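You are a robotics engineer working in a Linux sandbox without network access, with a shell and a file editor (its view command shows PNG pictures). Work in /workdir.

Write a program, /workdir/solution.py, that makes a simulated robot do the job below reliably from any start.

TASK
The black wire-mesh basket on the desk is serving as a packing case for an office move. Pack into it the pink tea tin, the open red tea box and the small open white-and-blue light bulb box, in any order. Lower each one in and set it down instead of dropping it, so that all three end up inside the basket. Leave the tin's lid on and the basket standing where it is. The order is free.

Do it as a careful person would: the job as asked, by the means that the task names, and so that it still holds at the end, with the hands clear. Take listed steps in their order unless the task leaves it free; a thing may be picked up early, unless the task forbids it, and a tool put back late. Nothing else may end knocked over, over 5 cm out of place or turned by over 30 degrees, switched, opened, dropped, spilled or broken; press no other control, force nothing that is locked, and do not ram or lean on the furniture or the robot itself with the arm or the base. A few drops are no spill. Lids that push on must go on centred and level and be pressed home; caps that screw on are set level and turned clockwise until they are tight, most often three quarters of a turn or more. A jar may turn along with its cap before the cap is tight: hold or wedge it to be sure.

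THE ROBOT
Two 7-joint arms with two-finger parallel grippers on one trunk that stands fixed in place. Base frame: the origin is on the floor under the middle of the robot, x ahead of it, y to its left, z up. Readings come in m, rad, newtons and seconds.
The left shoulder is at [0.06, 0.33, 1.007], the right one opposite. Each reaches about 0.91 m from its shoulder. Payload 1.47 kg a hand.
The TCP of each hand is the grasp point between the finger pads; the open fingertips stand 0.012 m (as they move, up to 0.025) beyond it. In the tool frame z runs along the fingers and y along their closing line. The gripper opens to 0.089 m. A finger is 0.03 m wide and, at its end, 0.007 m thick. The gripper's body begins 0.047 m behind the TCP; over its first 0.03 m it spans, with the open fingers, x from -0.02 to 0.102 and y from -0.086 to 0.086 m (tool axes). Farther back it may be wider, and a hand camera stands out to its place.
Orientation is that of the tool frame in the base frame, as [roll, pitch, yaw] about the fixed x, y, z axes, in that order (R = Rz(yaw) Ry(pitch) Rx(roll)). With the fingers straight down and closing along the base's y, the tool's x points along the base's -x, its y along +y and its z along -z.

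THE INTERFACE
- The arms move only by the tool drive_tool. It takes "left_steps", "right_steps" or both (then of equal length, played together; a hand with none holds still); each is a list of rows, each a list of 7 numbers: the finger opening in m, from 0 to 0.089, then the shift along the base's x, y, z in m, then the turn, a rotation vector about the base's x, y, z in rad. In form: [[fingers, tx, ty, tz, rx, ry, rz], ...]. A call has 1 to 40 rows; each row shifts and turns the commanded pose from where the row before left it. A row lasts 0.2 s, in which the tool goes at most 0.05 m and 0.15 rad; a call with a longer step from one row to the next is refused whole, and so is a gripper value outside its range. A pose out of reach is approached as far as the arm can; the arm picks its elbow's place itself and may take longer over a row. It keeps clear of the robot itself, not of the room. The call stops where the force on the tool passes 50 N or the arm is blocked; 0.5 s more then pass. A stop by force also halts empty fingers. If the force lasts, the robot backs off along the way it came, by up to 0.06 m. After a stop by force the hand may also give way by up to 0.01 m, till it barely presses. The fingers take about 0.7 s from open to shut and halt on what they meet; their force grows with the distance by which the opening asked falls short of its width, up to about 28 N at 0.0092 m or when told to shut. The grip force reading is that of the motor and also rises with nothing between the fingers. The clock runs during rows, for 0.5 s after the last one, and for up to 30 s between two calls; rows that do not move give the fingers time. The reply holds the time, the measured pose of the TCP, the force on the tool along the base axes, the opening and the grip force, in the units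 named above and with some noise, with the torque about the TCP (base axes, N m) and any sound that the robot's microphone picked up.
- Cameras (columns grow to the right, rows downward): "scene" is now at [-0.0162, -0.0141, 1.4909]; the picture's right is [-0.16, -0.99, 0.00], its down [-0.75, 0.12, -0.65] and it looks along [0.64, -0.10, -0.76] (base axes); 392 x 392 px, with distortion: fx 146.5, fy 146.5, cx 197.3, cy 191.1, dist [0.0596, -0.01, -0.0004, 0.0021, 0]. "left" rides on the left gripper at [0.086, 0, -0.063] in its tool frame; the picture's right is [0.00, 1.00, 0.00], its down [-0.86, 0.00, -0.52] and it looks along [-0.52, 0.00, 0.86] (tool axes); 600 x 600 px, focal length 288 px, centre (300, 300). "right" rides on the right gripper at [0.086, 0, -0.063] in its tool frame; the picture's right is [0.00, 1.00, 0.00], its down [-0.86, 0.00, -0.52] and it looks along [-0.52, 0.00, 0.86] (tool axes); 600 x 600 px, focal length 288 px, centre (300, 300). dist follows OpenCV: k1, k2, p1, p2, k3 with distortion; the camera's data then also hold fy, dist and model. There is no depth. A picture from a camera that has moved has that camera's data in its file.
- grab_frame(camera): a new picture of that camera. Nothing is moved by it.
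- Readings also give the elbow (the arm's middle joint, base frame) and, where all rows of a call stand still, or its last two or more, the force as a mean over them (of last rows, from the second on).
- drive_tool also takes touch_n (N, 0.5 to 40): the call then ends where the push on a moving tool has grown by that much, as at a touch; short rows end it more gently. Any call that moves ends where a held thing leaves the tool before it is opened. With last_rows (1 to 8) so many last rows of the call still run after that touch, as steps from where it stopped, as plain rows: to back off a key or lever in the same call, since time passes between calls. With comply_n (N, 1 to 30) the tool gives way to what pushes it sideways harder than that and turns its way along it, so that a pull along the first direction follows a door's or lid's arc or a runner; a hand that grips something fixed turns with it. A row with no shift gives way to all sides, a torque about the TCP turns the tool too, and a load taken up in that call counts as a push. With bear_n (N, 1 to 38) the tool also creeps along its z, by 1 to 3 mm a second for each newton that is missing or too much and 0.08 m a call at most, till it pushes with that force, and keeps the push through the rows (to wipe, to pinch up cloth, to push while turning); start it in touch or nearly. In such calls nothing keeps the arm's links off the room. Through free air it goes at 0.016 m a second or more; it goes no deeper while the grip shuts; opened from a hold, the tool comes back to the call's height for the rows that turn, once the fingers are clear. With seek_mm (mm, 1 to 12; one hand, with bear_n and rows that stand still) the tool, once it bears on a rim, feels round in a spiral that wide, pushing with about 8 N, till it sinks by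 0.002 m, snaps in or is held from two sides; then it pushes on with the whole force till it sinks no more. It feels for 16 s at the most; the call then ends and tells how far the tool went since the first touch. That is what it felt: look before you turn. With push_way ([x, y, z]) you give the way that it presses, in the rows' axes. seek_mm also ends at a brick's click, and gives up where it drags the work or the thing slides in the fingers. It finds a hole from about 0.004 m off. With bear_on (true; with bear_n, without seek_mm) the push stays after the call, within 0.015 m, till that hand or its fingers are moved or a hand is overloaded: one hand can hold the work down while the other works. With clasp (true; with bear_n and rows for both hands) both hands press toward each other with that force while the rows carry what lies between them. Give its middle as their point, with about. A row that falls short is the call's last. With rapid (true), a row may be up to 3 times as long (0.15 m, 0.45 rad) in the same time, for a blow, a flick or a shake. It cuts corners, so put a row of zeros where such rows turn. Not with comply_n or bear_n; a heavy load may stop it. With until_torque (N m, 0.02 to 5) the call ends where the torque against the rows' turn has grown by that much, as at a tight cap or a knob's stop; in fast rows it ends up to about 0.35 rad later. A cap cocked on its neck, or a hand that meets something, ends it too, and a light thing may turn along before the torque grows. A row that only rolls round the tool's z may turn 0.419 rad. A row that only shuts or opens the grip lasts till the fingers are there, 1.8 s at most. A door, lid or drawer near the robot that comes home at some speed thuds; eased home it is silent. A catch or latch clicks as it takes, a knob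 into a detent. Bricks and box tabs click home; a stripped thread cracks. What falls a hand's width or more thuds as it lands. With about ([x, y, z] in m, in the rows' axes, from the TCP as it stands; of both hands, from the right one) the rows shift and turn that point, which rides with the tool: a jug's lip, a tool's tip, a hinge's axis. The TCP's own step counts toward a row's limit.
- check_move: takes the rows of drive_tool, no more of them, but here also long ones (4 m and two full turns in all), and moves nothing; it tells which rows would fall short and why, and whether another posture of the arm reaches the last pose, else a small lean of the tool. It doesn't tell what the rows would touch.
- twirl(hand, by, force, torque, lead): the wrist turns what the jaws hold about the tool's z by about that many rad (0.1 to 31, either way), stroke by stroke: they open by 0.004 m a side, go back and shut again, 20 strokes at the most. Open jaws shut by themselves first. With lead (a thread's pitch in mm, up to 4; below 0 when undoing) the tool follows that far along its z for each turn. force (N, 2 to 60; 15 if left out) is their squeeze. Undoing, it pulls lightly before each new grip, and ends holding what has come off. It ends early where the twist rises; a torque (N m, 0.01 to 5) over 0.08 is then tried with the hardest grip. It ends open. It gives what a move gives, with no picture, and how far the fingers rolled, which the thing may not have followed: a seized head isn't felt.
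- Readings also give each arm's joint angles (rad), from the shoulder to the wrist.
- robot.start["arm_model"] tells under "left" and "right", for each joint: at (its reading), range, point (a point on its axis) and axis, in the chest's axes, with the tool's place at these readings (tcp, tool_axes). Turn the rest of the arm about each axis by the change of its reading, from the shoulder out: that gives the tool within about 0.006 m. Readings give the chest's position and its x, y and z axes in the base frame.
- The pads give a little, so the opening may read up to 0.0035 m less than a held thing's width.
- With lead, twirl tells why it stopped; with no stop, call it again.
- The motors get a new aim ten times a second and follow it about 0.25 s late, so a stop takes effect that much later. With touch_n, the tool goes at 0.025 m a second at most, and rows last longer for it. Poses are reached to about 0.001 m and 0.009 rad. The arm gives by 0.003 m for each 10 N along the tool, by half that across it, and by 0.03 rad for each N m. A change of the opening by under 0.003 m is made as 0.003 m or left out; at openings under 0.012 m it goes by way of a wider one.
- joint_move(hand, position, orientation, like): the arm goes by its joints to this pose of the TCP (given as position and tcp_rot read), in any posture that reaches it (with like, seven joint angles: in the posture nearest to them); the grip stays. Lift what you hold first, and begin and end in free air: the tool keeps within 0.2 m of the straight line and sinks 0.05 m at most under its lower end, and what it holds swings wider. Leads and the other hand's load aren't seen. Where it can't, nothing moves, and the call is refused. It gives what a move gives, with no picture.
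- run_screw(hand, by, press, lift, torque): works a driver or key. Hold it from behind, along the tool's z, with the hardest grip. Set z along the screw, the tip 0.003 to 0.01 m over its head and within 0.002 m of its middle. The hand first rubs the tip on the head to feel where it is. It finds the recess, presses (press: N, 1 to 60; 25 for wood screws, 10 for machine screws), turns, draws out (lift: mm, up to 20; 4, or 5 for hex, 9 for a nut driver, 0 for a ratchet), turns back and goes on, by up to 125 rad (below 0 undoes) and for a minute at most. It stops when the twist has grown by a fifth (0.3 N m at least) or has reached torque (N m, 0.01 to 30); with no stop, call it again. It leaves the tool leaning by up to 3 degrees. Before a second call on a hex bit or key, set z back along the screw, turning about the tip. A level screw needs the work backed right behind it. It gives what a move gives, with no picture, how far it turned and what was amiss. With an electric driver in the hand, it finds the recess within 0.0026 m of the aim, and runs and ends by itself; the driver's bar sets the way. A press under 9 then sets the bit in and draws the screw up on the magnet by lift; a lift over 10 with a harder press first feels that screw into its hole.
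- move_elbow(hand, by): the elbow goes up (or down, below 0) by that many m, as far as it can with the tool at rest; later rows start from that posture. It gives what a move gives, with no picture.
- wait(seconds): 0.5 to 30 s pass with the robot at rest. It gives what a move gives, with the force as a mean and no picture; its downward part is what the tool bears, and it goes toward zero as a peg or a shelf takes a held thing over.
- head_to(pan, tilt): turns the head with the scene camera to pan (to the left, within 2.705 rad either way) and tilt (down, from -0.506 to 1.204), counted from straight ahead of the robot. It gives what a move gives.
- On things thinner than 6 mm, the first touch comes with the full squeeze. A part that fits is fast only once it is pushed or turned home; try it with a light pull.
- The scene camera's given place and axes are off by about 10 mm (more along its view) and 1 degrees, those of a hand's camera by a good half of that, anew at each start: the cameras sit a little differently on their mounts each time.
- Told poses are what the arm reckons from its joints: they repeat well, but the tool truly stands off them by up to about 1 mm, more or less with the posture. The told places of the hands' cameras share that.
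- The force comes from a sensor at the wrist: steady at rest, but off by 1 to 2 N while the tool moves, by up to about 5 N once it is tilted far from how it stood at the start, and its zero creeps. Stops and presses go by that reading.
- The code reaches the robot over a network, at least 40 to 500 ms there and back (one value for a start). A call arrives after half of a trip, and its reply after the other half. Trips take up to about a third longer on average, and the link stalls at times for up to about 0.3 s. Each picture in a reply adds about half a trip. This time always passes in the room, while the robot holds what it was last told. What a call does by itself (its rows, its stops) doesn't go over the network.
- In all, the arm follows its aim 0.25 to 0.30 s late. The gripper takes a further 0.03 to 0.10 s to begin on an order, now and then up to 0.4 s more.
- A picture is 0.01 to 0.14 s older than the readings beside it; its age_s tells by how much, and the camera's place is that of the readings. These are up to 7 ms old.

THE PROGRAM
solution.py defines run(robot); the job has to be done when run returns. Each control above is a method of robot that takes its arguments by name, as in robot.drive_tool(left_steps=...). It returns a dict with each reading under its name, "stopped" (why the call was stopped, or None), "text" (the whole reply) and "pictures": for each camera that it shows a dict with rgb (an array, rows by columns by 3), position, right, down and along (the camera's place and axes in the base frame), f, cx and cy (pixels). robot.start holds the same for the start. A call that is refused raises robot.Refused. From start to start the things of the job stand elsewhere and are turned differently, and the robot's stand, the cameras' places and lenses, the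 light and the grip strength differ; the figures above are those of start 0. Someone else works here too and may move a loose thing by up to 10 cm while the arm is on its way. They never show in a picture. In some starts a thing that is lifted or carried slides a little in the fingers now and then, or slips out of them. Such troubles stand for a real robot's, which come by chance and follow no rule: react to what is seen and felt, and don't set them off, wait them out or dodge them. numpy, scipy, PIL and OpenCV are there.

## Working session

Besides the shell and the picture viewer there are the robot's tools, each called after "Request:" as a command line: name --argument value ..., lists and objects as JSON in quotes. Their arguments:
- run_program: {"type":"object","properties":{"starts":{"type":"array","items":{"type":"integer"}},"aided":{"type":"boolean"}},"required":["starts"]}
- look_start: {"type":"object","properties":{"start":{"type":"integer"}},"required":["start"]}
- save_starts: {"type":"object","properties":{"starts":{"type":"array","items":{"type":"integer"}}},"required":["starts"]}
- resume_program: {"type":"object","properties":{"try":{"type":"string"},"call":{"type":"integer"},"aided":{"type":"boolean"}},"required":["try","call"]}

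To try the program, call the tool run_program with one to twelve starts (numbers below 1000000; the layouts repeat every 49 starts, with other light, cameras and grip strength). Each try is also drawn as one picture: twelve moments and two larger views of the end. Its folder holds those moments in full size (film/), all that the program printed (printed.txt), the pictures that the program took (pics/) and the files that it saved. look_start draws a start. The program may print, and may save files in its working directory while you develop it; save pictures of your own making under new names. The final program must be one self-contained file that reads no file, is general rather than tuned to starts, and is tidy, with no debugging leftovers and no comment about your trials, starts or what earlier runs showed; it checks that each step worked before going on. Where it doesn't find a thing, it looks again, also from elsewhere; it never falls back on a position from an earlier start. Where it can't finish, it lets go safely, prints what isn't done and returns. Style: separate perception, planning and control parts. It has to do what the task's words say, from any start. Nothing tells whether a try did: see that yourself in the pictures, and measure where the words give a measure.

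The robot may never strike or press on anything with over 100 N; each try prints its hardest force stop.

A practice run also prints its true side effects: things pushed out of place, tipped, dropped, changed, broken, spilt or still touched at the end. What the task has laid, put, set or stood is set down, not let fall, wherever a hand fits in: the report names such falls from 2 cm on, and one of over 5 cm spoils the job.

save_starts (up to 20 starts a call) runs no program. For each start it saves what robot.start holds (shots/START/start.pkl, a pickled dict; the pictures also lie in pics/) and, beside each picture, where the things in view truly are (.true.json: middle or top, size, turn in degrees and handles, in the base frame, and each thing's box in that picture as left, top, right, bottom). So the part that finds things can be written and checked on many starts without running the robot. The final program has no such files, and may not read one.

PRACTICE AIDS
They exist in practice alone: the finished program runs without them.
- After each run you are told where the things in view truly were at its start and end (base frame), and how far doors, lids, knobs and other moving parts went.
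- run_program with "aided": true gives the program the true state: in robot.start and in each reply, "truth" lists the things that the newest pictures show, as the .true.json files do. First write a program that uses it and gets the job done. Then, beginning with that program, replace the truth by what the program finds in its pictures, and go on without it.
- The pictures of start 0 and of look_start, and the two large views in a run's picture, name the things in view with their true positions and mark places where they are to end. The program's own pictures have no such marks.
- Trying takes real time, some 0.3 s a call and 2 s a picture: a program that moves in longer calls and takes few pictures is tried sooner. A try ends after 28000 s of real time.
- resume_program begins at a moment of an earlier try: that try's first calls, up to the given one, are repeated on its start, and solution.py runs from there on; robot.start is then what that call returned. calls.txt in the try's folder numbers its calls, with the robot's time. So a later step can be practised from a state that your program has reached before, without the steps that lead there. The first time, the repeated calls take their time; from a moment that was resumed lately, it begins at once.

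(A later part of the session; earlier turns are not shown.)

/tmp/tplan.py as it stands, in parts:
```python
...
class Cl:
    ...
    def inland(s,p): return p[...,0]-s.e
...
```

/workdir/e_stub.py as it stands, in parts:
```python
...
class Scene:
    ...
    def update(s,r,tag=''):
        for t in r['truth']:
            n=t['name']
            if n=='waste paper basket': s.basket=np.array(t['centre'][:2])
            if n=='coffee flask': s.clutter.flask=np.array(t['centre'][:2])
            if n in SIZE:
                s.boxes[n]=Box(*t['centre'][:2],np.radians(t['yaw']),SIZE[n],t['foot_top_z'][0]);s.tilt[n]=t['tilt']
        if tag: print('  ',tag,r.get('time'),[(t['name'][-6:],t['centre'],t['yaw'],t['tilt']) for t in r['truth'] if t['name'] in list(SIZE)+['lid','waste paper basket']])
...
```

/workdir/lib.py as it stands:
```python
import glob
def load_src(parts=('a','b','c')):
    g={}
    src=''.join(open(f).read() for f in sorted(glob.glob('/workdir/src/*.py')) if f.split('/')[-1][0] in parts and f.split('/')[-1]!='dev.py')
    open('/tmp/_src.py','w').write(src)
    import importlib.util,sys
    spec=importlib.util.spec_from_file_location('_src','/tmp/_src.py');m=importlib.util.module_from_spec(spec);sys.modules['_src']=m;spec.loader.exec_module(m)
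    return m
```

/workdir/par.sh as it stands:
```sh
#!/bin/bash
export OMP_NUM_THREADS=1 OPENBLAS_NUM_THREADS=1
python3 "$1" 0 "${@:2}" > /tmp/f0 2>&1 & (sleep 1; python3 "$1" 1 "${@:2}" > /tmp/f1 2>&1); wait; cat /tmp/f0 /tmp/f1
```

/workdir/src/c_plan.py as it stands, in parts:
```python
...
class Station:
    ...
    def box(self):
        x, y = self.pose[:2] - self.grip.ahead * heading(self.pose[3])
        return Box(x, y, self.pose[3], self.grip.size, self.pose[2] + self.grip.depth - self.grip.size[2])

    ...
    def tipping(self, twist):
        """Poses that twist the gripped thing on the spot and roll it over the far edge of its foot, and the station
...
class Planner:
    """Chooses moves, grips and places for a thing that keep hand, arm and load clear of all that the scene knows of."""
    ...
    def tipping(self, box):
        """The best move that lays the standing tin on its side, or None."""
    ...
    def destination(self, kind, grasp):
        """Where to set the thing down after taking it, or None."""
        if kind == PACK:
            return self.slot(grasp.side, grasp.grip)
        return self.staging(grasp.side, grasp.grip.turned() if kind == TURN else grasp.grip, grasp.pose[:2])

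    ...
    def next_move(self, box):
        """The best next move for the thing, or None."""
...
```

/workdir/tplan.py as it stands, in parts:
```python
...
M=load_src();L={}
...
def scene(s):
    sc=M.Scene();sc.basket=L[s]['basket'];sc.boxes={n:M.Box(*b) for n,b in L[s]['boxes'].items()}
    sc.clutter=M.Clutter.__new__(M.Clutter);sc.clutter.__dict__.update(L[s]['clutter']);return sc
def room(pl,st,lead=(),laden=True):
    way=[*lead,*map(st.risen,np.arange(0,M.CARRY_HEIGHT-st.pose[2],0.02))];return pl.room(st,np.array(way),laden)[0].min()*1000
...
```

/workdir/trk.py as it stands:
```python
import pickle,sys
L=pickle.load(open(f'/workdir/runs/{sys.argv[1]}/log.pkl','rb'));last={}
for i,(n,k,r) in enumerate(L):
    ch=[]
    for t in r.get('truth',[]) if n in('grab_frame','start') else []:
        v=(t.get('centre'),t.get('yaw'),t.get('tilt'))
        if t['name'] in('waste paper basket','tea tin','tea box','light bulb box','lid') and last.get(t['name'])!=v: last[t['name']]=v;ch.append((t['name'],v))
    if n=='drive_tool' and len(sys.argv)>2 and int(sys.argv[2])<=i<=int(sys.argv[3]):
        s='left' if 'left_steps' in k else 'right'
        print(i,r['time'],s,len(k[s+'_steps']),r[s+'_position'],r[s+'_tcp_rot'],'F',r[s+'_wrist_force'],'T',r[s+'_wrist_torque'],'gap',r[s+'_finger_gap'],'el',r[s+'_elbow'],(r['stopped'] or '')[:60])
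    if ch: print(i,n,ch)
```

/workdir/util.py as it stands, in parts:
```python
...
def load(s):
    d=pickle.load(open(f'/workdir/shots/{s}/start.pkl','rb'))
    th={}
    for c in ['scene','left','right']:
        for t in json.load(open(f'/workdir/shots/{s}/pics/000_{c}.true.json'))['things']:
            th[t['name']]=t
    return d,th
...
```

View /workdir/runs/021_start8/film.png

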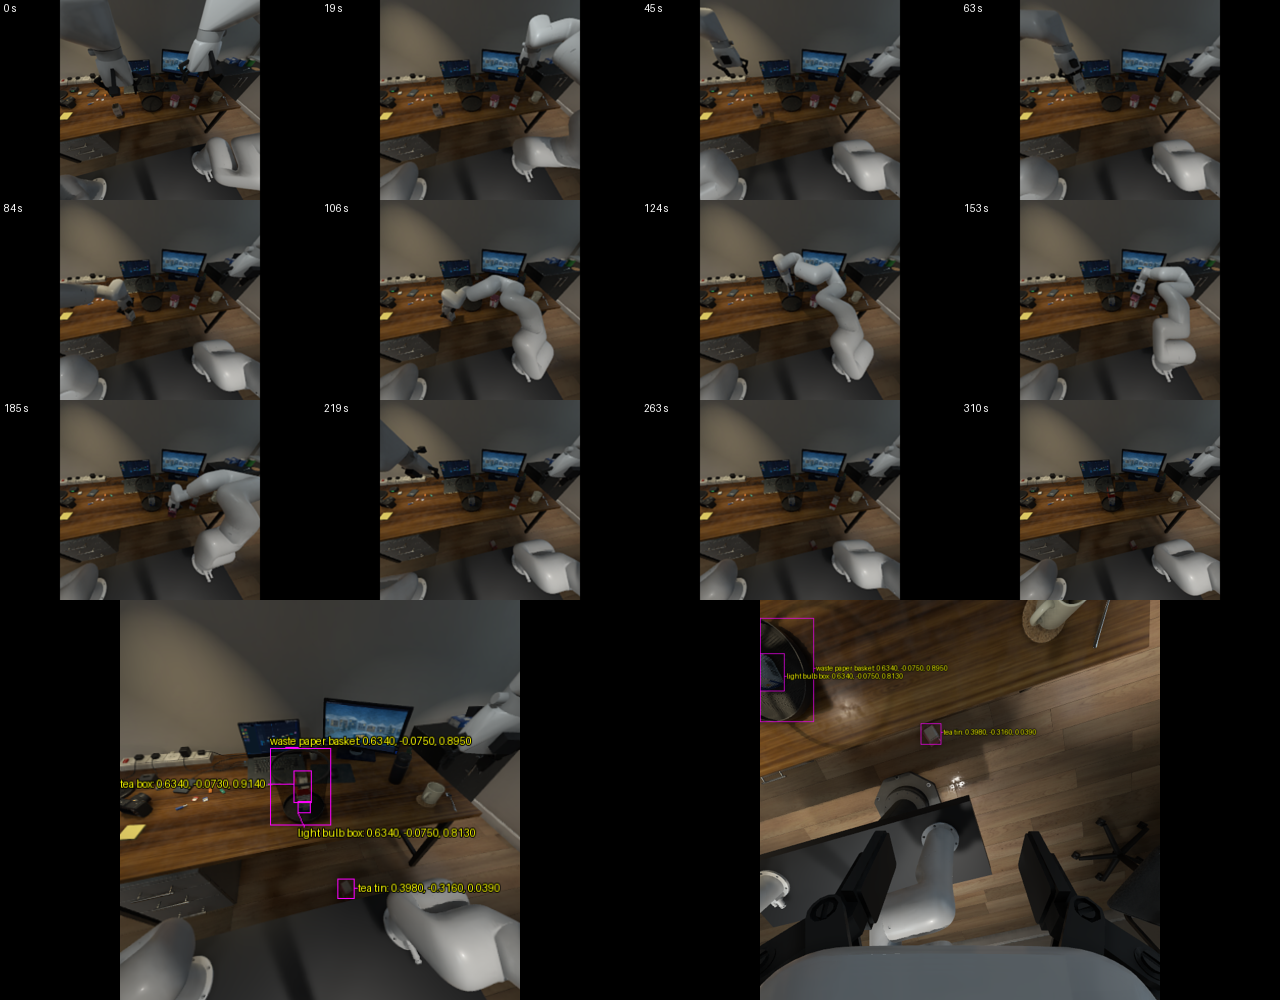

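```bash
cd /workdir && cat tslip.py; echo ------; cat tout.py; echo -----; sed -n 1,70p tplan.py; python3 trk.py 021_start8 81 85
```

```text
import glob,re,sys
for f in sorted(glob.glob('/workdir/runs/*/dev.txt')):
    run=f.split('/')[-2]
    if not any(run.startswith(p) for p in sys.argv[1:]): continue
    out=[]
    for l in open(f):
        m=re.search(r'lower \[.*gap([\d.]+),([a-z ]+),.*? d([\d.]+) a.*\] -> (None|.* d(-?[\d.e-]+) a)',l)
        if m: out.append(f"{m[2].split()[-1 if 'tin' in m[2] else -2]}{'L' if 'tin' in m[2] and float(m[1])<0.078 else ''}:"+('none' if m[4]=='None' else f"{(float(m[3])-float(m[5]))*1000:.0f}"))
        m=re.search(r'SETBACK the (.*) slipped',l)
        if m: out.append(m[1].split()[-1 if 'tin' in m[1] else -2]+':OUT')
        if 'heard: pop' in l: out.append('POP')
    print(run,' '.join(out))
------
import pickle,glob,sys,numpy as np
for f in sorted(glob.glob('runs/*/log.pkl')):
    run=f.split('/')[1]
    if not any(run.startswith(p) for p in sys.argv[1:]): continue
    L=pickle.load(open(f,'rb'));T={};t0=p0=None
    for i,(n,k,r) in enumerate(L):
        if n in('grab_frame','start'): T.update({t['name']:t for t in r.get('truth',[])})
        if n!='drive_tool': continue
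        s='left' if 'left_steps' in k else 'right';rows=np.array(k[s+'_steps'])
        if not rows[:,1:].any(): t0=r['time'];p0=np.array(r[s+'_position'])
        if 'left the tool' in (r['stopped'] or ''):
            name=min(('tea tin','tea box','light bulb box'),key=lambda m:np.linalg.norm(np.array(T[m]['centre'][:2])-p0[:2]) if T[m]['centre'][2]<1.0 else 0)
            after=[t for n2,k2,r2 in L[i:i+10] if n2=='grab_frame' for t in r2.get('truth',[]) if t['name']==name]
            p=np.array(r[s+'_position']);print(run,name,f"t {r['time']-t0:.1f} rise {p[2]-p0[2]:.2f} side {np.linalg.norm((p-p0)[:2]):.2f}",after and f"-> {np.linalg.norm(np.array(after[0]['centre'][:2])-p[:2]):.2f} away tilt {after[0]['tilt']} z {after[0]['centre'][2]}")
-----
import pickle,sys,time,numpy as np
from lib import load_src
M=load_src();L={}
for p in (0,1): L.update(pickle.load(open(f'scenes{p}.pkl','rb')))
L=dict(sorted(L.items()))
def scene(s):
    sc=M.Scene();sc.basket=L[s]['basket'];sc.boxes={n:M.Box(*b) for n,b in L[s]['boxes'].items()}
    sc.clutter=M.Clutter.__new__(M.Clutter);sc.clutter.__dict__.update(L[s]['clutter']);return sc
def room(pl,st,lead=(),laden=True):
    way=[*lead,*map(st.risen,np.arange(0,M.CARRY_HEIGHT-st.pose[2],0.02))];return pl.room(st,np.array(way),laden)[0].min()*1000
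def pack(sc,n):
    out='';kinds=[]
    for k in range(5):
        t=time.time();pl=M.Planner(sc,n);m=pl.next_move(sc.boxes[n])
        if m is None: return out+' NOPLAN',False,kinds
        g=m.grasp;kinds.append((m.kind,sc.boxes[n].size==M.SIZE[n]))
        if m.kind==M.TIP: arc,s=g.tipping(m.twist);r=room(pl,s,arc,False)
        else: s=pl.destination(m.kind,g);r=room(pl,s)
        out+=f" [{g.side[0]} {m.kind}{'%+.1f'%m.twist if m.kind==M.TIP else ''} p{g.grip.pitch:+.2f} d{g.grip.depth*1000:.0f} a{g.grip.ahead*1000:.0f} r{room(pl,g):.0f}/{r:.0f} c{m.cost:.1f}"+('' if m.kind==M.PACK else f" @{s.box.x:.2f},{s.box.y:.2f}")+f" {time.time()-t:.0f}s]"
        sc.boxes[n]=s.box
        if m.kind==M.PACK: return out,True,kinds
    return out+' LOOP',False,kinds
if __name__=='__main__':
    for s in list(L)[int(sys.argv[1])::2]:
        sc=scene(s);r=[pack(sc,n)[0] for n in M.PACKING_ORDER];print(s,' |'.join(r) if '-v' in sys.argv else r[1],flush=True)
0 start [('tea tin', ([0.58, -0.305, 0.806], 49.0, 0)), ('waste paper basket', ([0.634, -0.075, 0.895], 82.0, 0)), ('tea box', ([0.533, -0.509, 0.789], 138.0, 0)), ('light bulb box', ([0.576, 0.253, 0.809], 5.0, 0))]
3 grab_frame [('lid', ([0.58, -0.305, 0.857], 49.0, 0))]
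35 grab_frame [('light bulb box', ([0.5, 0.14, 0.809], 46.0, 0))]
49 grab_frame [('light bulb box', ([0.644, -0.071, 1.161], -89.0, 21))]
56 grab_frame [('light bulb box', ([0.634, -0.075, 0.813], -90.0, 0))]
71 grab_frame [('tea tin', ([0.487, -0.259, 0.789], 63.0, 88)), ('lid', ([0.442, -0.236, 0.791], 63.0, 88))]
81 185.2 right 3 [0.4854, -0.259, 0.8007] [-3.14, 0.0, -0.473] F [0.3, -0.4, 0.3] T [0.04, 0.03, 0.01] gap 0.0735 el [0.1589, -0.319, 1.288] 
82 187.5 right 13 [0.4606, -0.291, 0.9751] [3.138, 0.003, -0.464] F [0.2, -0.1, -0.2] T [0.02, 0.02, 0.02] gap 0.0 el [0.0459, -0.326, 1.3041] stopped in row 7 (right hand): the held thing left the tool;
83 189.4 right 3 [0.4607, -0.291, 0.9752] [3.138, 0.003, -0.464] F [0.1, -0.1, 0.0] T [0.02, 0.02, 0.02] gap 0.0889 el [0.0459, -0.326, 1.3041] 
84 191.3 right 6 [0.4601, -0.2906, 1.1898] [-3.14, 0.0, -0.465] F [0.5, -0.1, 0.0] T [0.02, 0.06, 0.02] gap 0.0889 el [0.0601, -0.3258, 1.305] 
85 193.0 right 5 [0.3871, -0.421, 1.1811] [-3.138, -0.544, -0.272] F [-0.3, -0.3, -0.3] T [0.04, -0.07, 0.04] gap 0.0889 el [-0.1288, -0.3298, 1.2369] 
86 grab_frame [('tea tin', ([0.398, -0.316, 0.039], -166.0, 88))]
137 grab_frame [('tea box', ([0.637, -0.071, 1.178], 179.0, 16))]
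144 grab_frame [('tea box', ([0.634, -0.073, 0.914], -180.0, 0))]
```

```bash
cd /workdir && python3 tout.py 01 02; python3 tslip.py 020 021; python3 - <<'EOF'
from tplan import *
for s in L:
    sc=scene(s)
    print(s,np.round(sc.clutter.edge,3),' '.join(f"{n[-6:]} {sc.clutter.inland(b.middle):.2f}" for n,b in sc.boxes.items()),'bk',round(float(sc.clutter.inland(sc.basket)),2))
EOF
```

```text
013_start10 tea tin t 1.8 rise 0.13 side 0.00 -> 0.09 away tilt 90 z 0.787
013_start10 tea tin t 1.5 rise 0.10 side 0.00 -> 0.01 away tilt 90 z 0.787
013_start10 tea tin t 1.8 rise 0.11 side 0.00 -> 0.01 away tilt 90 z 0.787
013_start20 tea box t 5.5 rise 0.39 side 0.26 -> 0.05 away tilt 0 z 0.789
016_start24 tea tin t 1.8 rise 0.14 side 0.00 -> 0.09 away tilt 90 z 0.787
016_start24 tea box t 1.8 rise 0.16 side 0.00 -> 0.01 away tilt 0 z 0.789
016_start25 tea tin t 1.7 rise 0.12 side 0.00 -> 0.09 away tilt 90 z 0.787
016_start25 tea box t 3.2 rise 0.37 side 0.00 -> 0.01 away tilt 0 z 0.789
016_start31 light bulb box t 33.7 rise 0.35 side 0.47 -> 0.01 away tilt 34 z 0.909
018_start10 tea tin t 1.8 rise 0.13 side 0.00 -> 0.01 away tilt 88 z 0.789
018_start10 tea tin t 1.9 rise 0.17 side 0.00 -> 0.02 away tilt 88 z 0.789
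018_start10 tea box t 5.5 rise 0.38 side 0.15 -> 0.02 away tilt 0 z 0.789
018_start12 light bulb box t 7.0 rise 0.34 side 0.35 -> 0.10 away tilt 90 z 0.781
018_start17 light bulb box t 8.3 rise 0.34 side 0.32 -> 0.02 away tilt 0 z 0.813
018_start17 tea tin t 1.5 rise 0.09 side 0.00 -> 0.01 away tilt 88 z 0.789
018_start17 tea box t 1.8 rise 0.14 side 0.00 -> 0.01 away tilt 0 z 0.789
018_start20 light bulb box t 2.0 rise 0.18 side 0.00 -> 0.11 away tilt 90 z 0.781
018_start24 tea tin t 1.6 rise 0.10 side 0.00 -> 0.01 away tilt 88 z 0.789
018_start24 tea box t 3.4 rise 0.38 side 0.00 -> 0.01 away tilt 0 z 0.789
018_start24 tea box t 1.5 rise 0.10 side 0.00 -> 0.00 away tilt 0 z 0.789
018_start25 tea tin t 1.7 rise 0.12 side 0.00 -> 0.01 away tilt 86 z 0.79
018_start31 tea box t 1.8 rise 0.14 side 0.00 -> 0.01 away tilt 0 z 0.789
020_start10 tea tin t 1.7 rise 0.11 side 0.03 -> 0.04 away tilt 88 z 0.789
020_start10 tea tin t 1.6 rise 0.11 side 0.04 -> 0.06 away tilt 88 z 0.789
020_start12 tea tin t 1.7 rise 0.11 side 0.00 -> 0.00 away tilt 88 z 0.789
020_start25 tea tin t 2.1 rise 0.15 side 0.00 -> 0.06 away tilt 88 z 0.789
020_start25 tea tin t 2.0 rise 0.11 side 0.04 -> 0.04 away tilt 88 z 0.789
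020_start31 tea tin t 2.4 rise 0.21 side 0.00 -> 0.09 away tilt 88 z 0.789
020_start4 tea box t 2.8 rise 0.25 side 0.00 -> 0.00 away tilt 0 z 0.789
020_start4 tea box t 1.8 rise 0.10 side 0.00 -> 0.00 away tilt 0 z 0.789
021_start1 tea tin t 2.2 rise 0.18 side 0.00 -> 0.07 away tilt 88 z 0.789
021_start11 tea box t 3.6 rise 0.39 side 0.00 -> 0.00 away tilt 0 z 0.789
021_start11 tea box t 5.7 rise 0.39 side 0.24 -> 0.05 away tilt 0 z 0.789
021_start13 tea box t 3.6 rise 0.39 side 0.00 -> 0.00 away tilt 0 z 0.789
021_start13 tea box t 6.8 rise 0.39 side 0.34 -> 0.05 away tilt 0 z 0.789
021_start15 tea tin t 2.0 rise 0.11 side 0.00 -> 0.00 away tilt 88 z 0.789
021_start2 tea box t 3.0 rise 0.36 side 0.00 -> 0.00 away tilt 0 z 0.789
021_start8 tea tin t 2.3 rise 0.17 side 0.04 -> 0.07 away tilt 88 z 0.039
020_start0 bulb:0 tinL:1 tea:-2
020_start10 bulb:27 tinL:6 tin:OUT tin:OUT tinL:7 tea:-2
020_start12 bulb:10 tin:OUT tinL:1 tea:14
020_start17 bulb:6 tinL:2 tea:8
020_start18 bulb:-0 tinL:2 tea:-2
020_start20 bulb:-1 tinL:19 tea:-2
020_start22 bulb:1 tinL:1 tea:-5
020_start24 bulb:-0 tinL:2 tea:22
020_start25 bulb:9 tin:OUT tin:OUT tinL:-2 tea:7
020_start31 bulb:0 tin:OUT tinL:3 tea:1
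020_start4 bulb:4 bulb:-1 tinL:2 tea:OUT tea:OUT tea:-5
020_start6 bulb:0 tinL:1 tea:-2
021_start1 bulb:8 tin:OUT tinL:6 tea:2 tea:9
021_start11 bulb:17 bulb:0 tinL:2 tea:OUT tea:OUT tea:4
021_start13 bulb:0 tinL:3 tea:OUT tea:OUT tea:-3
021_start14 bulb:4 bulb:7 tin:1 tinL:2 tea:13
021_start15 bulb:14 bulb:19 tin:OUT tinL:4 tea:-1
021_start2 bulb:3 bulb:6 tinL:4 tea:OUT tea:9
021_start21 bulb:11 bulb:-0 tin:2 tinL:1 tea:-5
021_start3 bulb:0 tinL:-2 tea:-4
021_start5 bulb:5 tinL:5 tea:-5
021_start7 bulb:0 tinL:-1 tea:0 tea:-9
021_start8 bulb:4 bulb:3 tin:OUT tea:8
021_start9 bulb:-0 tinL:1 tea:-6
0 [0.37 0.  ] ea tin 0.21 ea box 0.06 lb box 0.10 bk 0.17
1 [0.421 0.   ] ea tin 0.27 ea box 0.12 lb box 0.09 bk 0.13
2 [0.469 0.   ] ea tin 0.23 ea box 0.08 lb box 0.08 bk 0.17
3 [0.37 0.  ] ea tin 0.23 ea box 0.09 lb box 0.11 bk 0.2
4 [0.37 0.  ] ea tin 0.19 ea box 0.12 lb box 0.19 bk 0.17
5 [0.421 0.   ] ea tin 0.20 ea box 0.06 lb box 0.12 bk 0.15
6 [0.421 0.   ] ea tin 0.07 ea box 0.19 lb box 0.06 bk 0.22
7 [0.421 0.   ] ea tin 0.23 ea box 0.06 lb box 0.07 bk 0.18
8 [ 0.421 -0.006] ea tin 0.16 ea box 0.11 lb box 0.16 bk 0.21
9 [0.418 0.   ] ea tin 0.24 ea box 0.07 lb box 0.13 bk 0.12
10 [0.418 0.   ] ea tin 0.27 ea box 0.10 lb box 0.06 bk 0.27
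11 [0.421 0.   ] ea tin 0.21 ea box 0.13 lb box 0.08 bk 0.18
12 [0.421 0.   ] ea tin 0.26 ea box 0.08 lb box 0.20 bk 0.14
13 [0.421 0.   ] ea tin 0.06 ea box 0.11 lb box 0.11 bk 0.15
14 [0.418 0.   ] ea tin 0.08 ea box 0.07 lb box 0.07 bk 0.12
15 [0.469 0.   ] ea tin 0.23 ea box 0.06 lb box 0.20 bk 0.13
16 [0.421 0.   ] ea tin 0.21 ea box 0.10 lb box 0.16 bk 0.14
17 [0.418 0.   ] ea tin 0.20 ea box 0.23 lb box 0.11 bk 0.18
18 [0.418 0.   ] ea tin 0.26 ea box 0.13 lb box 0.03 bk 0.13
19 [0.421 0.   ] ea tin 0.23 ea box 0.08 lb box 0.05 bk 0.15
20 [0.421 0.   ] ea tin 0.15 ea box 0.10 lb box 0.19 bk 0.21
21 [0.469 0.   ] ea tin 0.20 ea box 0.12 lb box 0.10 bk 0.17
22 [0.37 0.  ] ea tin 0.25 ea box 0.09 lb box 0.04 bk 0.22
23 [0.469 0.   ] ea tin 0.22 ea box 0.20 lb box 0.09 bk 0.16
24 [0.37 0.  ] ea tin 0.20 ea box 0.24 lb box 0.15 bk 0.18
25 [0.37 0.  ] ea tin 0.27 ea box 0.14 lb box 0.22 bk 0.21
26 [0.421 0.   ] ea tin 0.22 ea box 0.08 lb box 0.09 bk 0.21
27 [0.421 0.   ] ea tin 0.20 ea box 0.19 lb box 0.04 bk 0.25
28 [0.37 0.  ] ea tin 0.27 ea box 0.10 lb box 0.09 bk 0.2
29 [0.418 0.   ] ea tin 0.15 ea box 0.06 lb box 0.10 bk 0.2
30 [0.421 0.   ] ea tin 0.26 ea box 0.09 lb box 0.19 bk 0.25
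31 [0.37 0.  ] ea tin 0.19 ea box 0.06 lb box 0.06 bk 0.15
32 [0.37 0.  ] ea tin 0.22 ea box 0.06 lb box 0.27 bk 0.14
33 [0.37 0.  ] ea tin 0.22 ea box 0.06 lb box 0.20 bk 0.24
34 [0.37 0.  ] ea tin 0.22 ea box 0.13 lb box 0.21 bk 0.21
35 [0.37 0.  ] ea tin 0.17 ea box 0.06 lb box 0.22 bk 0.14
39 [0.469 0.   ] ea tin 0.16 ea box 0.05 lb box 0.06 bk 0.12
```

```bash
cd /workdir && cat > tout2.py <<'EOF'
import pickle,glob,sys,numpy as np
for f in sorted(glob.glob('runs/*/log.pkl')):
    run=f.split('/')[1]
    if not any(run.startswith(p) for p in sys.argv[1:]): continue
    L=pickle.load(open(f,'rb'));T={};t0=p0=None
    for i,(n,k,r) in enumerate(L):
        if n in('grab_frame','start'): T.update({t['name']:t for t in r.get('truth',[])})
        if n!='drive_tool': continue
        s='left' if 'left_steps' in k else 'right';rows=np.array(k[s+'_steps'])
        if not rows[:,1:].any(): t0=r['time'];p0=np.array(r[s+'_position']);rot=r[s+'_tcp_rot'];gap=r[s+'_finger_gap']
        if 'left the tool' in (r['stopped'] or ''):
            name=min(('tea tin','tea box','light bulb box'),key=lambda m:np.linalg.norm(np.array(T[m]['centre'][:2])-p0[:2]) if T[m]['centre'][2]<1.0 else 0)
            if name!='tea tin' or T[name]['tilt']<45: continue
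            after={}
            for n2,k2,r2 in L[i:i+10]:
                if n2=='grab_frame': after.update({t['name']:t for t in r2.get('truth',[])})
            c=np.array(T[name]['centre'][:2]);ax=np.array(T['lid']['centre'][:2])-c;ax/=np.linalg.norm(ax);ac=np.array([-ax[1],ax[0]])
            p=np.array(r[s+'_position']);d=np.array(after[name]['centre'][:2])-c;m=(p-p0)[:2]
            ax2=np.array(after['lid']['centre'][:2])-np.array(after[name]['centre'][:2]) if 'lid' in after else ax
            print(run,f"rise {p[2]-p0[2]:.2f} grip along {(p0[:2]-c)@ax:+.3f} pitch {rot[1]:+.2f} gap {gap} moved along {m@ax:+.3f} across {m@ac:+.3f} | landed along {d@ax:+.3f} across {d@ac:+.3f} newaxis {np.degrees(np.arctan2(ax2@ac,ax2@ax)):.0f}")
EOF
python3 tout2.py 01 02
```

```text
013_start10 rise 0.10 grip along +0.014 pitch -0.00 gap 0.0737 moved along -0.000 across -0.001 | landed along +0.000 across -0.001 newaxis 0
013_start10 rise 0.11 grip along +0.013 pitch -0.00 gap 0.0737 moved along +0.001 across -0.000 | landed along +0.007 across -0.003 newaxis -0
018_start10 rise 0.13 grip along -0.009 pitch -0.00 gap 0.0745 moved along -0.001 across +0.001 | landed along -0.015 across -0.010 newaxis -5
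018_start10 rise 0.17 grip along -0.010 pitch +0.00 gap 0.0737 moved along -0.001 across -0.000 | landed along +0.007 across +0.001 newaxis -0
018_start17 rise 0.09 grip along -0.010 pitch -0.01 gap 0.074 moved along -0.000 across +0.001 | landed along -0.005 across +0.001 newaxis -0
018_start24 rise 0.10 grip along +0.011 pitch +0.00 gap 0.0736 moved along +0.001 across +0.001 | landed along +0.004 across +0.006 newaxis -2
018_start25 rise 0.12 grip along -0.011 pitch +0.01 gap 0.0747 moved along +0.001 across -0.001 | landed along -0.001 across -0.000 newaxis -3
020_start10 rise 0.11 grip along -0.001 pitch +0.00 gap 0.0737 moved along -0.021 across +0.023 | landed along +0.008 across -0.001 newaxis -3
020_start10 rise 0.11 grip along -0.001 pitch +0.00 gap 0.0737 moved along -0.024 across +0.026 | landed along +0.033 across +0.005 newaxis 3
020_start12 rise 0.11 grip along +0.005 pitch +0.00 gap 0.0735 moved along -0.002 across -0.001 | landed along +0.001 across +0.004 newaxis -0
020_start25 rise 0.15 grip along -0.000 pitch -0.25 gap 0.0735 moved along +0.000 across -0.001 | landed along +0.053 across -0.019 newaxis -11
020_start25 rise 0.11 grip along +0.001 pitch -0.26 gap 0.0735 moved along -0.011 across +0.033 | landed along +0.005 across -0.002 newaxis -2
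020_start31 rise 0.21 grip along +0.001 pitch +0.00 gap 0.0736 moved along +0.001 across -0.000 | landed along -0.010 across -0.090 newaxis 1
021_start1 rise 0.18 grip along +0.003 pitch +0.00 gap 0.0736 moved along +0.001 across -0.000 | landed along +0.051 across -0.056 newaxis -4
021_start15 rise 0.11 grip along +0.003 pitch -0.01 gap 0.0736 moved along -0.000 across -0.001 | landed along +0.004 across -0.002 newaxis 7
021_start8 rise 0.17 grip along +0.001 pitch +0.00 gap 0.0735 moved along +0.008 across +0.040 | landed along +0.053 across +0.091 newaxis 0
```

```bash
cd /workdir && cp -r src old/src_v3 && cat > tedge.py <<'EOF'
from tplan import *
for s in list(L)[int(sys.argv[1])::2]:
    sc=scene(s);out=''
    for n in M.PACKING_ORDER:
        for k in range(5):
            t=time.time();pl=M.Planner(sc,n);m=pl.next_move(sc.boxes[n])
            if m is None: out+=' NOPLAN';break
            g=m.grasp
            st=g.tipping(m.twist)[1] if m.kind==M.TIP else pl.destination(m.kind,g)
            il=sc.clutter.inland
            out+=f" {n.split()[-1 if 'tin' in n else -2]}:{m.kind}"+(f"{m.twist:+.1f}" if m.kind==M.TIP else f"[{il(g.box.xy):.2f}>{il(g.box.xy+g.swerve):.2f}]")+f"r{room(pl,g):.0f}c{m.cost:.1f}t{time.time()-t:.0f}"
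            sc.boxes[n]=st.box
            if m.kind==M.PACK: break
    print(s,out,flush=True)
EOF
time ./par.sh tedge.py | sort -n
```

```text
0  bulb:pack[0.10>0.10]r82c1.0t0 tin:tip+0.0r36c3.5t1 tin:pack[0.29>0.29]r38c0.7t0 tea:pack[0.06>0.06]r34c0.0t0
1  bulb:pack[0.09>0.09]r71c0.8t0 tin:tip+0.3r95c6.1t1 tin:shift[0.18>0.18]r38c2.8t1 tin:pack[0.10>0.10]r35c0.8t0 tea:shift[0.12>0.12]r34c2.0t0 tea:pack[0.10>0.10]r23c0.0t0
2  bulb:pack[0.08>0.08]r25c1.5t0 tin:tip+0.3r29c4.7t0 tin:pack[0.21>0.21]r19c0.8t0 tea:pack[0.08>0.08]r34c0.1t0
3  bulb:pack[0.11>0.11]r71c0.9t0 tin:tip+0.0r44c2.7t1 tin:pack[0.17>0.17]r38c0.7t0 tea:pack[0.09>0.09]r34c0.2t0
4  bulb:shift[0.19>0.19]r74c2.8t1 bulb:pack[0.11>0.11]r64c0.8t0 tin:tip-0.3r4c9.4t0 tin:pack[0.09>0.08]r7c2.1t0 tea:pack[0.12>0.12]r34c0.0t0
5  bulb:pack[0.12>0.12]r71c0.9t0 tin:tip+0.0r65c3.0t1 tin:pack[0.20>0.20]r38c0.8t0 tea:pack[0.06>0.06]r31c1.0t0
6  bulb:pack[0.06>0.06]r51c0.9t0 tin:tip-0.5r87c4.6t1 tin:pack[0.04>0.04]r25c0.7t0 tea:pack[0.19>0.19]r23c1.1t0
7  bulb:pack[0.07>0.07]r71c0.8t0 tin:tip+0.0r73c3.4t1 tin:pack[0.15>0.15]r35c1.4t0 tea:shift[0.06>0.06]r34c2.1t0 tea:pack[0.08>0.08]r30c0.1t0
8  bulb:shift[0.16>0.16]r74c3.2t1 bulb:pack[0.08>0.08]r26c1.2t0 tin:tip+0.3r57c3.0t1 tin:pack[0.08>0.05]r24c0.7t0 tea:pack[0.11>0.11]r34c0.1t0
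9  bulb:pack[0.13>0.13]r71c0.9t0 tin:tip+0.0r85c2.6t1 tin:pack[0.22>0.22]r19c0.6t0 tea:pack[0.07>0.07]r34c0.0t0
10  bulb:pack[0.06>0.02]r14c2.0t0 tin:tip+0.3r92c5.9t1 tin:shift[0.23>0.23]r22c2.8t1 tin:pack[0.06>0.06]r32c0.8t0 tea:pack[0.10>0.10]r31c1.5t0
11  bulb:shift[0.08>0.08]r74c2.9t1 bulb:pack[0.08>0.08]r42c0.9t0 tin:tip+0.3r36c3.9t1 tin:pack[0.26>0.26]r38c0.6t0 tea:pack[0.13>0.13]r34c0.0t0
12  bulb:pack[0.20>0.20]r82c1.1t0 tin:tip-0.3r26c3.4t0 tin:pack[0.26>0.26]r38c0.8t0 tea:pack[0.08>0.08]r34c0.0t0
13  bulb:pack[0.11>0.11]r67c1.0t0 tin:tip+0.3r92c3.1t1 tin:pack[0.15>0.15]r38c0.7t0 tea:pack[0.11>0.11]r34c0.1t0
14  bulb:pack[0.07>0.06]r21c1.8t0 tin:shift[0.08>0.08]r28c12.8t50 tin:tip+0.0r25c2.8t1 tin:pack[0.10>0.10]r38c0.8t0 tea:pack[0.07>0.07]r34c0.0t0
15  bulb:shift[0.20>0.20]r74c3.1t1 bulb:pack[0.07>0.07]r27c1.0t0 tin:tip-0.5r50c4.2t1 tin:pack[0.22>0.22]r38c0.8t0 tea:pack[0.06>0.06]r34c0.0t0
16  bulb:pack[0.16>0.16]r48c0.9t0 tin:tip+0.3r29c3.4t1 tin:pack[0.19>0.19]r29c0.9t0 tea:shift[0.10>0.10]r34c2.0t1 tea:pack[0.12>0.12]r24c0.0t0
17  bulb:pack[0.11>0.11]r82c1.4t0 tin:tip-0.3r24c3.0t0 tin:pack[0.11>0.09]r26c0.6t0 tea:pack[0.23>0.23]r34c0.1t0
18  bulb:pack[0.03>0.03]r82c1.0t0 tin:tip+0.0r14c8.1t0 tin:pack[0.26>0.26]r7c2.1t0 tea:pack[0.13>0.13]r34c0.0t0
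19  bulb:pack[0.05>0.05]r71c0.9t0 tin:tip+0.0r39c3.4t1 tin:pack[0.22>0.22]r31c1.0t0 tea:pack[0.08>0.08]r31c1.3t0
20  bulb:pack[0.19>0.19]r71c1.0t0 tin:tip+0.3r45c3.6t1 tin:pack[0.08>0.08]r35c1.2t0 tea:pack[0.10>0.10]r48c2.0t0
21  bulb:shift[0.10>0.10]r74c3.9t2 bulb:pack[0.07>0.07]r17c1.9t0 tin:shift[0.20>0.21]r25c13.3t18 tin:tip-0.3r58c3.1t1 tin:pack[0.08>0.08]r38c0.6t0 tea:pack[0.12>0.12]r34c0.1t0
22  bulb:pack[0.04>0.04]r71c0.8t0 tin:tip+0.3r55c4.0t1 tin:pack[0.24>0.24]r19c1.4t0 tea:pack[0.09>0.09]r34c0.2t0
23  bulb:pack[0.09>0.07]r25c1.1t0 tin:tip-0.3r95c6.3t0 tin:shift[0.14>0.14]r38c2.7t1 tin:pack[0.07>0.07]r28c0.7t0 tea:shift[0.20>0.20]r34c2.3t1 tea:pack[0.07>0.07]r27c0.2t0
24  bulb:pack[0.15>0.15]r71c0.9t0 tin:tip+0.0r28c2.6t1 tin:pack[0.19>0.19]r38c0.5t0 tea:pack[0.24>0.24]r34c0.0t0
25  bulb:pack[0.22>0.22]r71c0.8t0 tin:tip+0.3r91c3.7t1 tin:pack[0.18>0.18]r38c0.9t0 tea:pack[0.14>0.14]r31c1.1t0
26  bulb:pack[0.09>0.07]r20c0.8t0 tin:tip+0.3r59c3.0t1 tin:pack[0.17>0.17]r25c0.5t0 tea:pack[0.08>0.08]r34c0.0t0
27  bulb:pack[0.04>0.04]r47c1.2t0 tin:tip+0.0r37c5.7t1 tin:shift[0.23>0.23]r38c2.8t1 tin:pack[0.08>0.05]r20c0.7t0 tea:shift[0.19>0.19]r34c3.1t1 tea:pack[0.08>0.08]r31c1.1t0
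28  bulb:pack[0.09>0.09]r71c0.9t0 tin:tip+0.0r84c2.6t1 tin:pack[0.23>0.23]r38c0.6t0 tea:pack[0.10>0.10]r34c0.1t0
29  bulb:shift[0.10>0.10]r74c3.0t1 bulb:pack[0.06>0.06]r39c1.0t0 tin:tip+0.0r82c2.5t1 tin:pack[0.09>0.09]r38c0.5t0 tea:pack[0.06>0.06]r34c0.0t0
30  bulb:pack[0.19>0.18]r42c1.4t0 tin:tip+0.3r52c5.8t1 tin:shift[0.21>0.21]r28c2.8t1 tin:pack[0.08>0.08]r38c0.8t0 tea:shift[0.09>0.09]r34c3.0t1 tea:pack[0.08>0.08]r31c1.0t0
31  bulb:pack[0.06>0.06]r71c0.9t0 tin:tip+0.0r21c2.5t1 tin:pack[0.17>0.17]r38c0.5t0 tea:pack[0.06>0.06]r34c0.0t0
32  bulb:pack[0.27>0.27]r71c0.8t0 tin:tip+0.0r36c2.8t1 tin:pack[0.24>0.24]r38c0.8t0 tea:pack[0.06>0.04]r14c1.7t0
33  bulb:pack[0.20>0.20]r71c0.9t0 tin:tip+0.0r54c2.8t1 tin:pack[0.17>0.17]r24c0.8t0 tea:pack[0.06>0.06]r31c1.1t0
34  bulb:pack[0.21>0.21]r31c0.9t0 tin:tip+0.0r81c2.6t1 tin:pack[0.13>0.13]r38c0.5t0 tea:pack[0.13>0.13]r34c0.4t0
35  bulb:pack[0.22>0.24]r44c0.8t0 tin:tip+0.0r91c2.7t1 tin:pack[0.14>0.14]r38c0.7t0 tea:pack[0.06>0.06]r34c0.1t0
39  bulb:shift[0.06>0.06]r74c2.8t2 bulb:pack[0.07>0.07]r42c0.8t0 tin:tip+0.3r17c4.5t1 tin:pack[0.16>0.16]r19c0.7t0 tea:pack[0.05>0.05]r34c0.0t0
real	1m22.318s
user	2m13.390s
sys	0m0.140s
```

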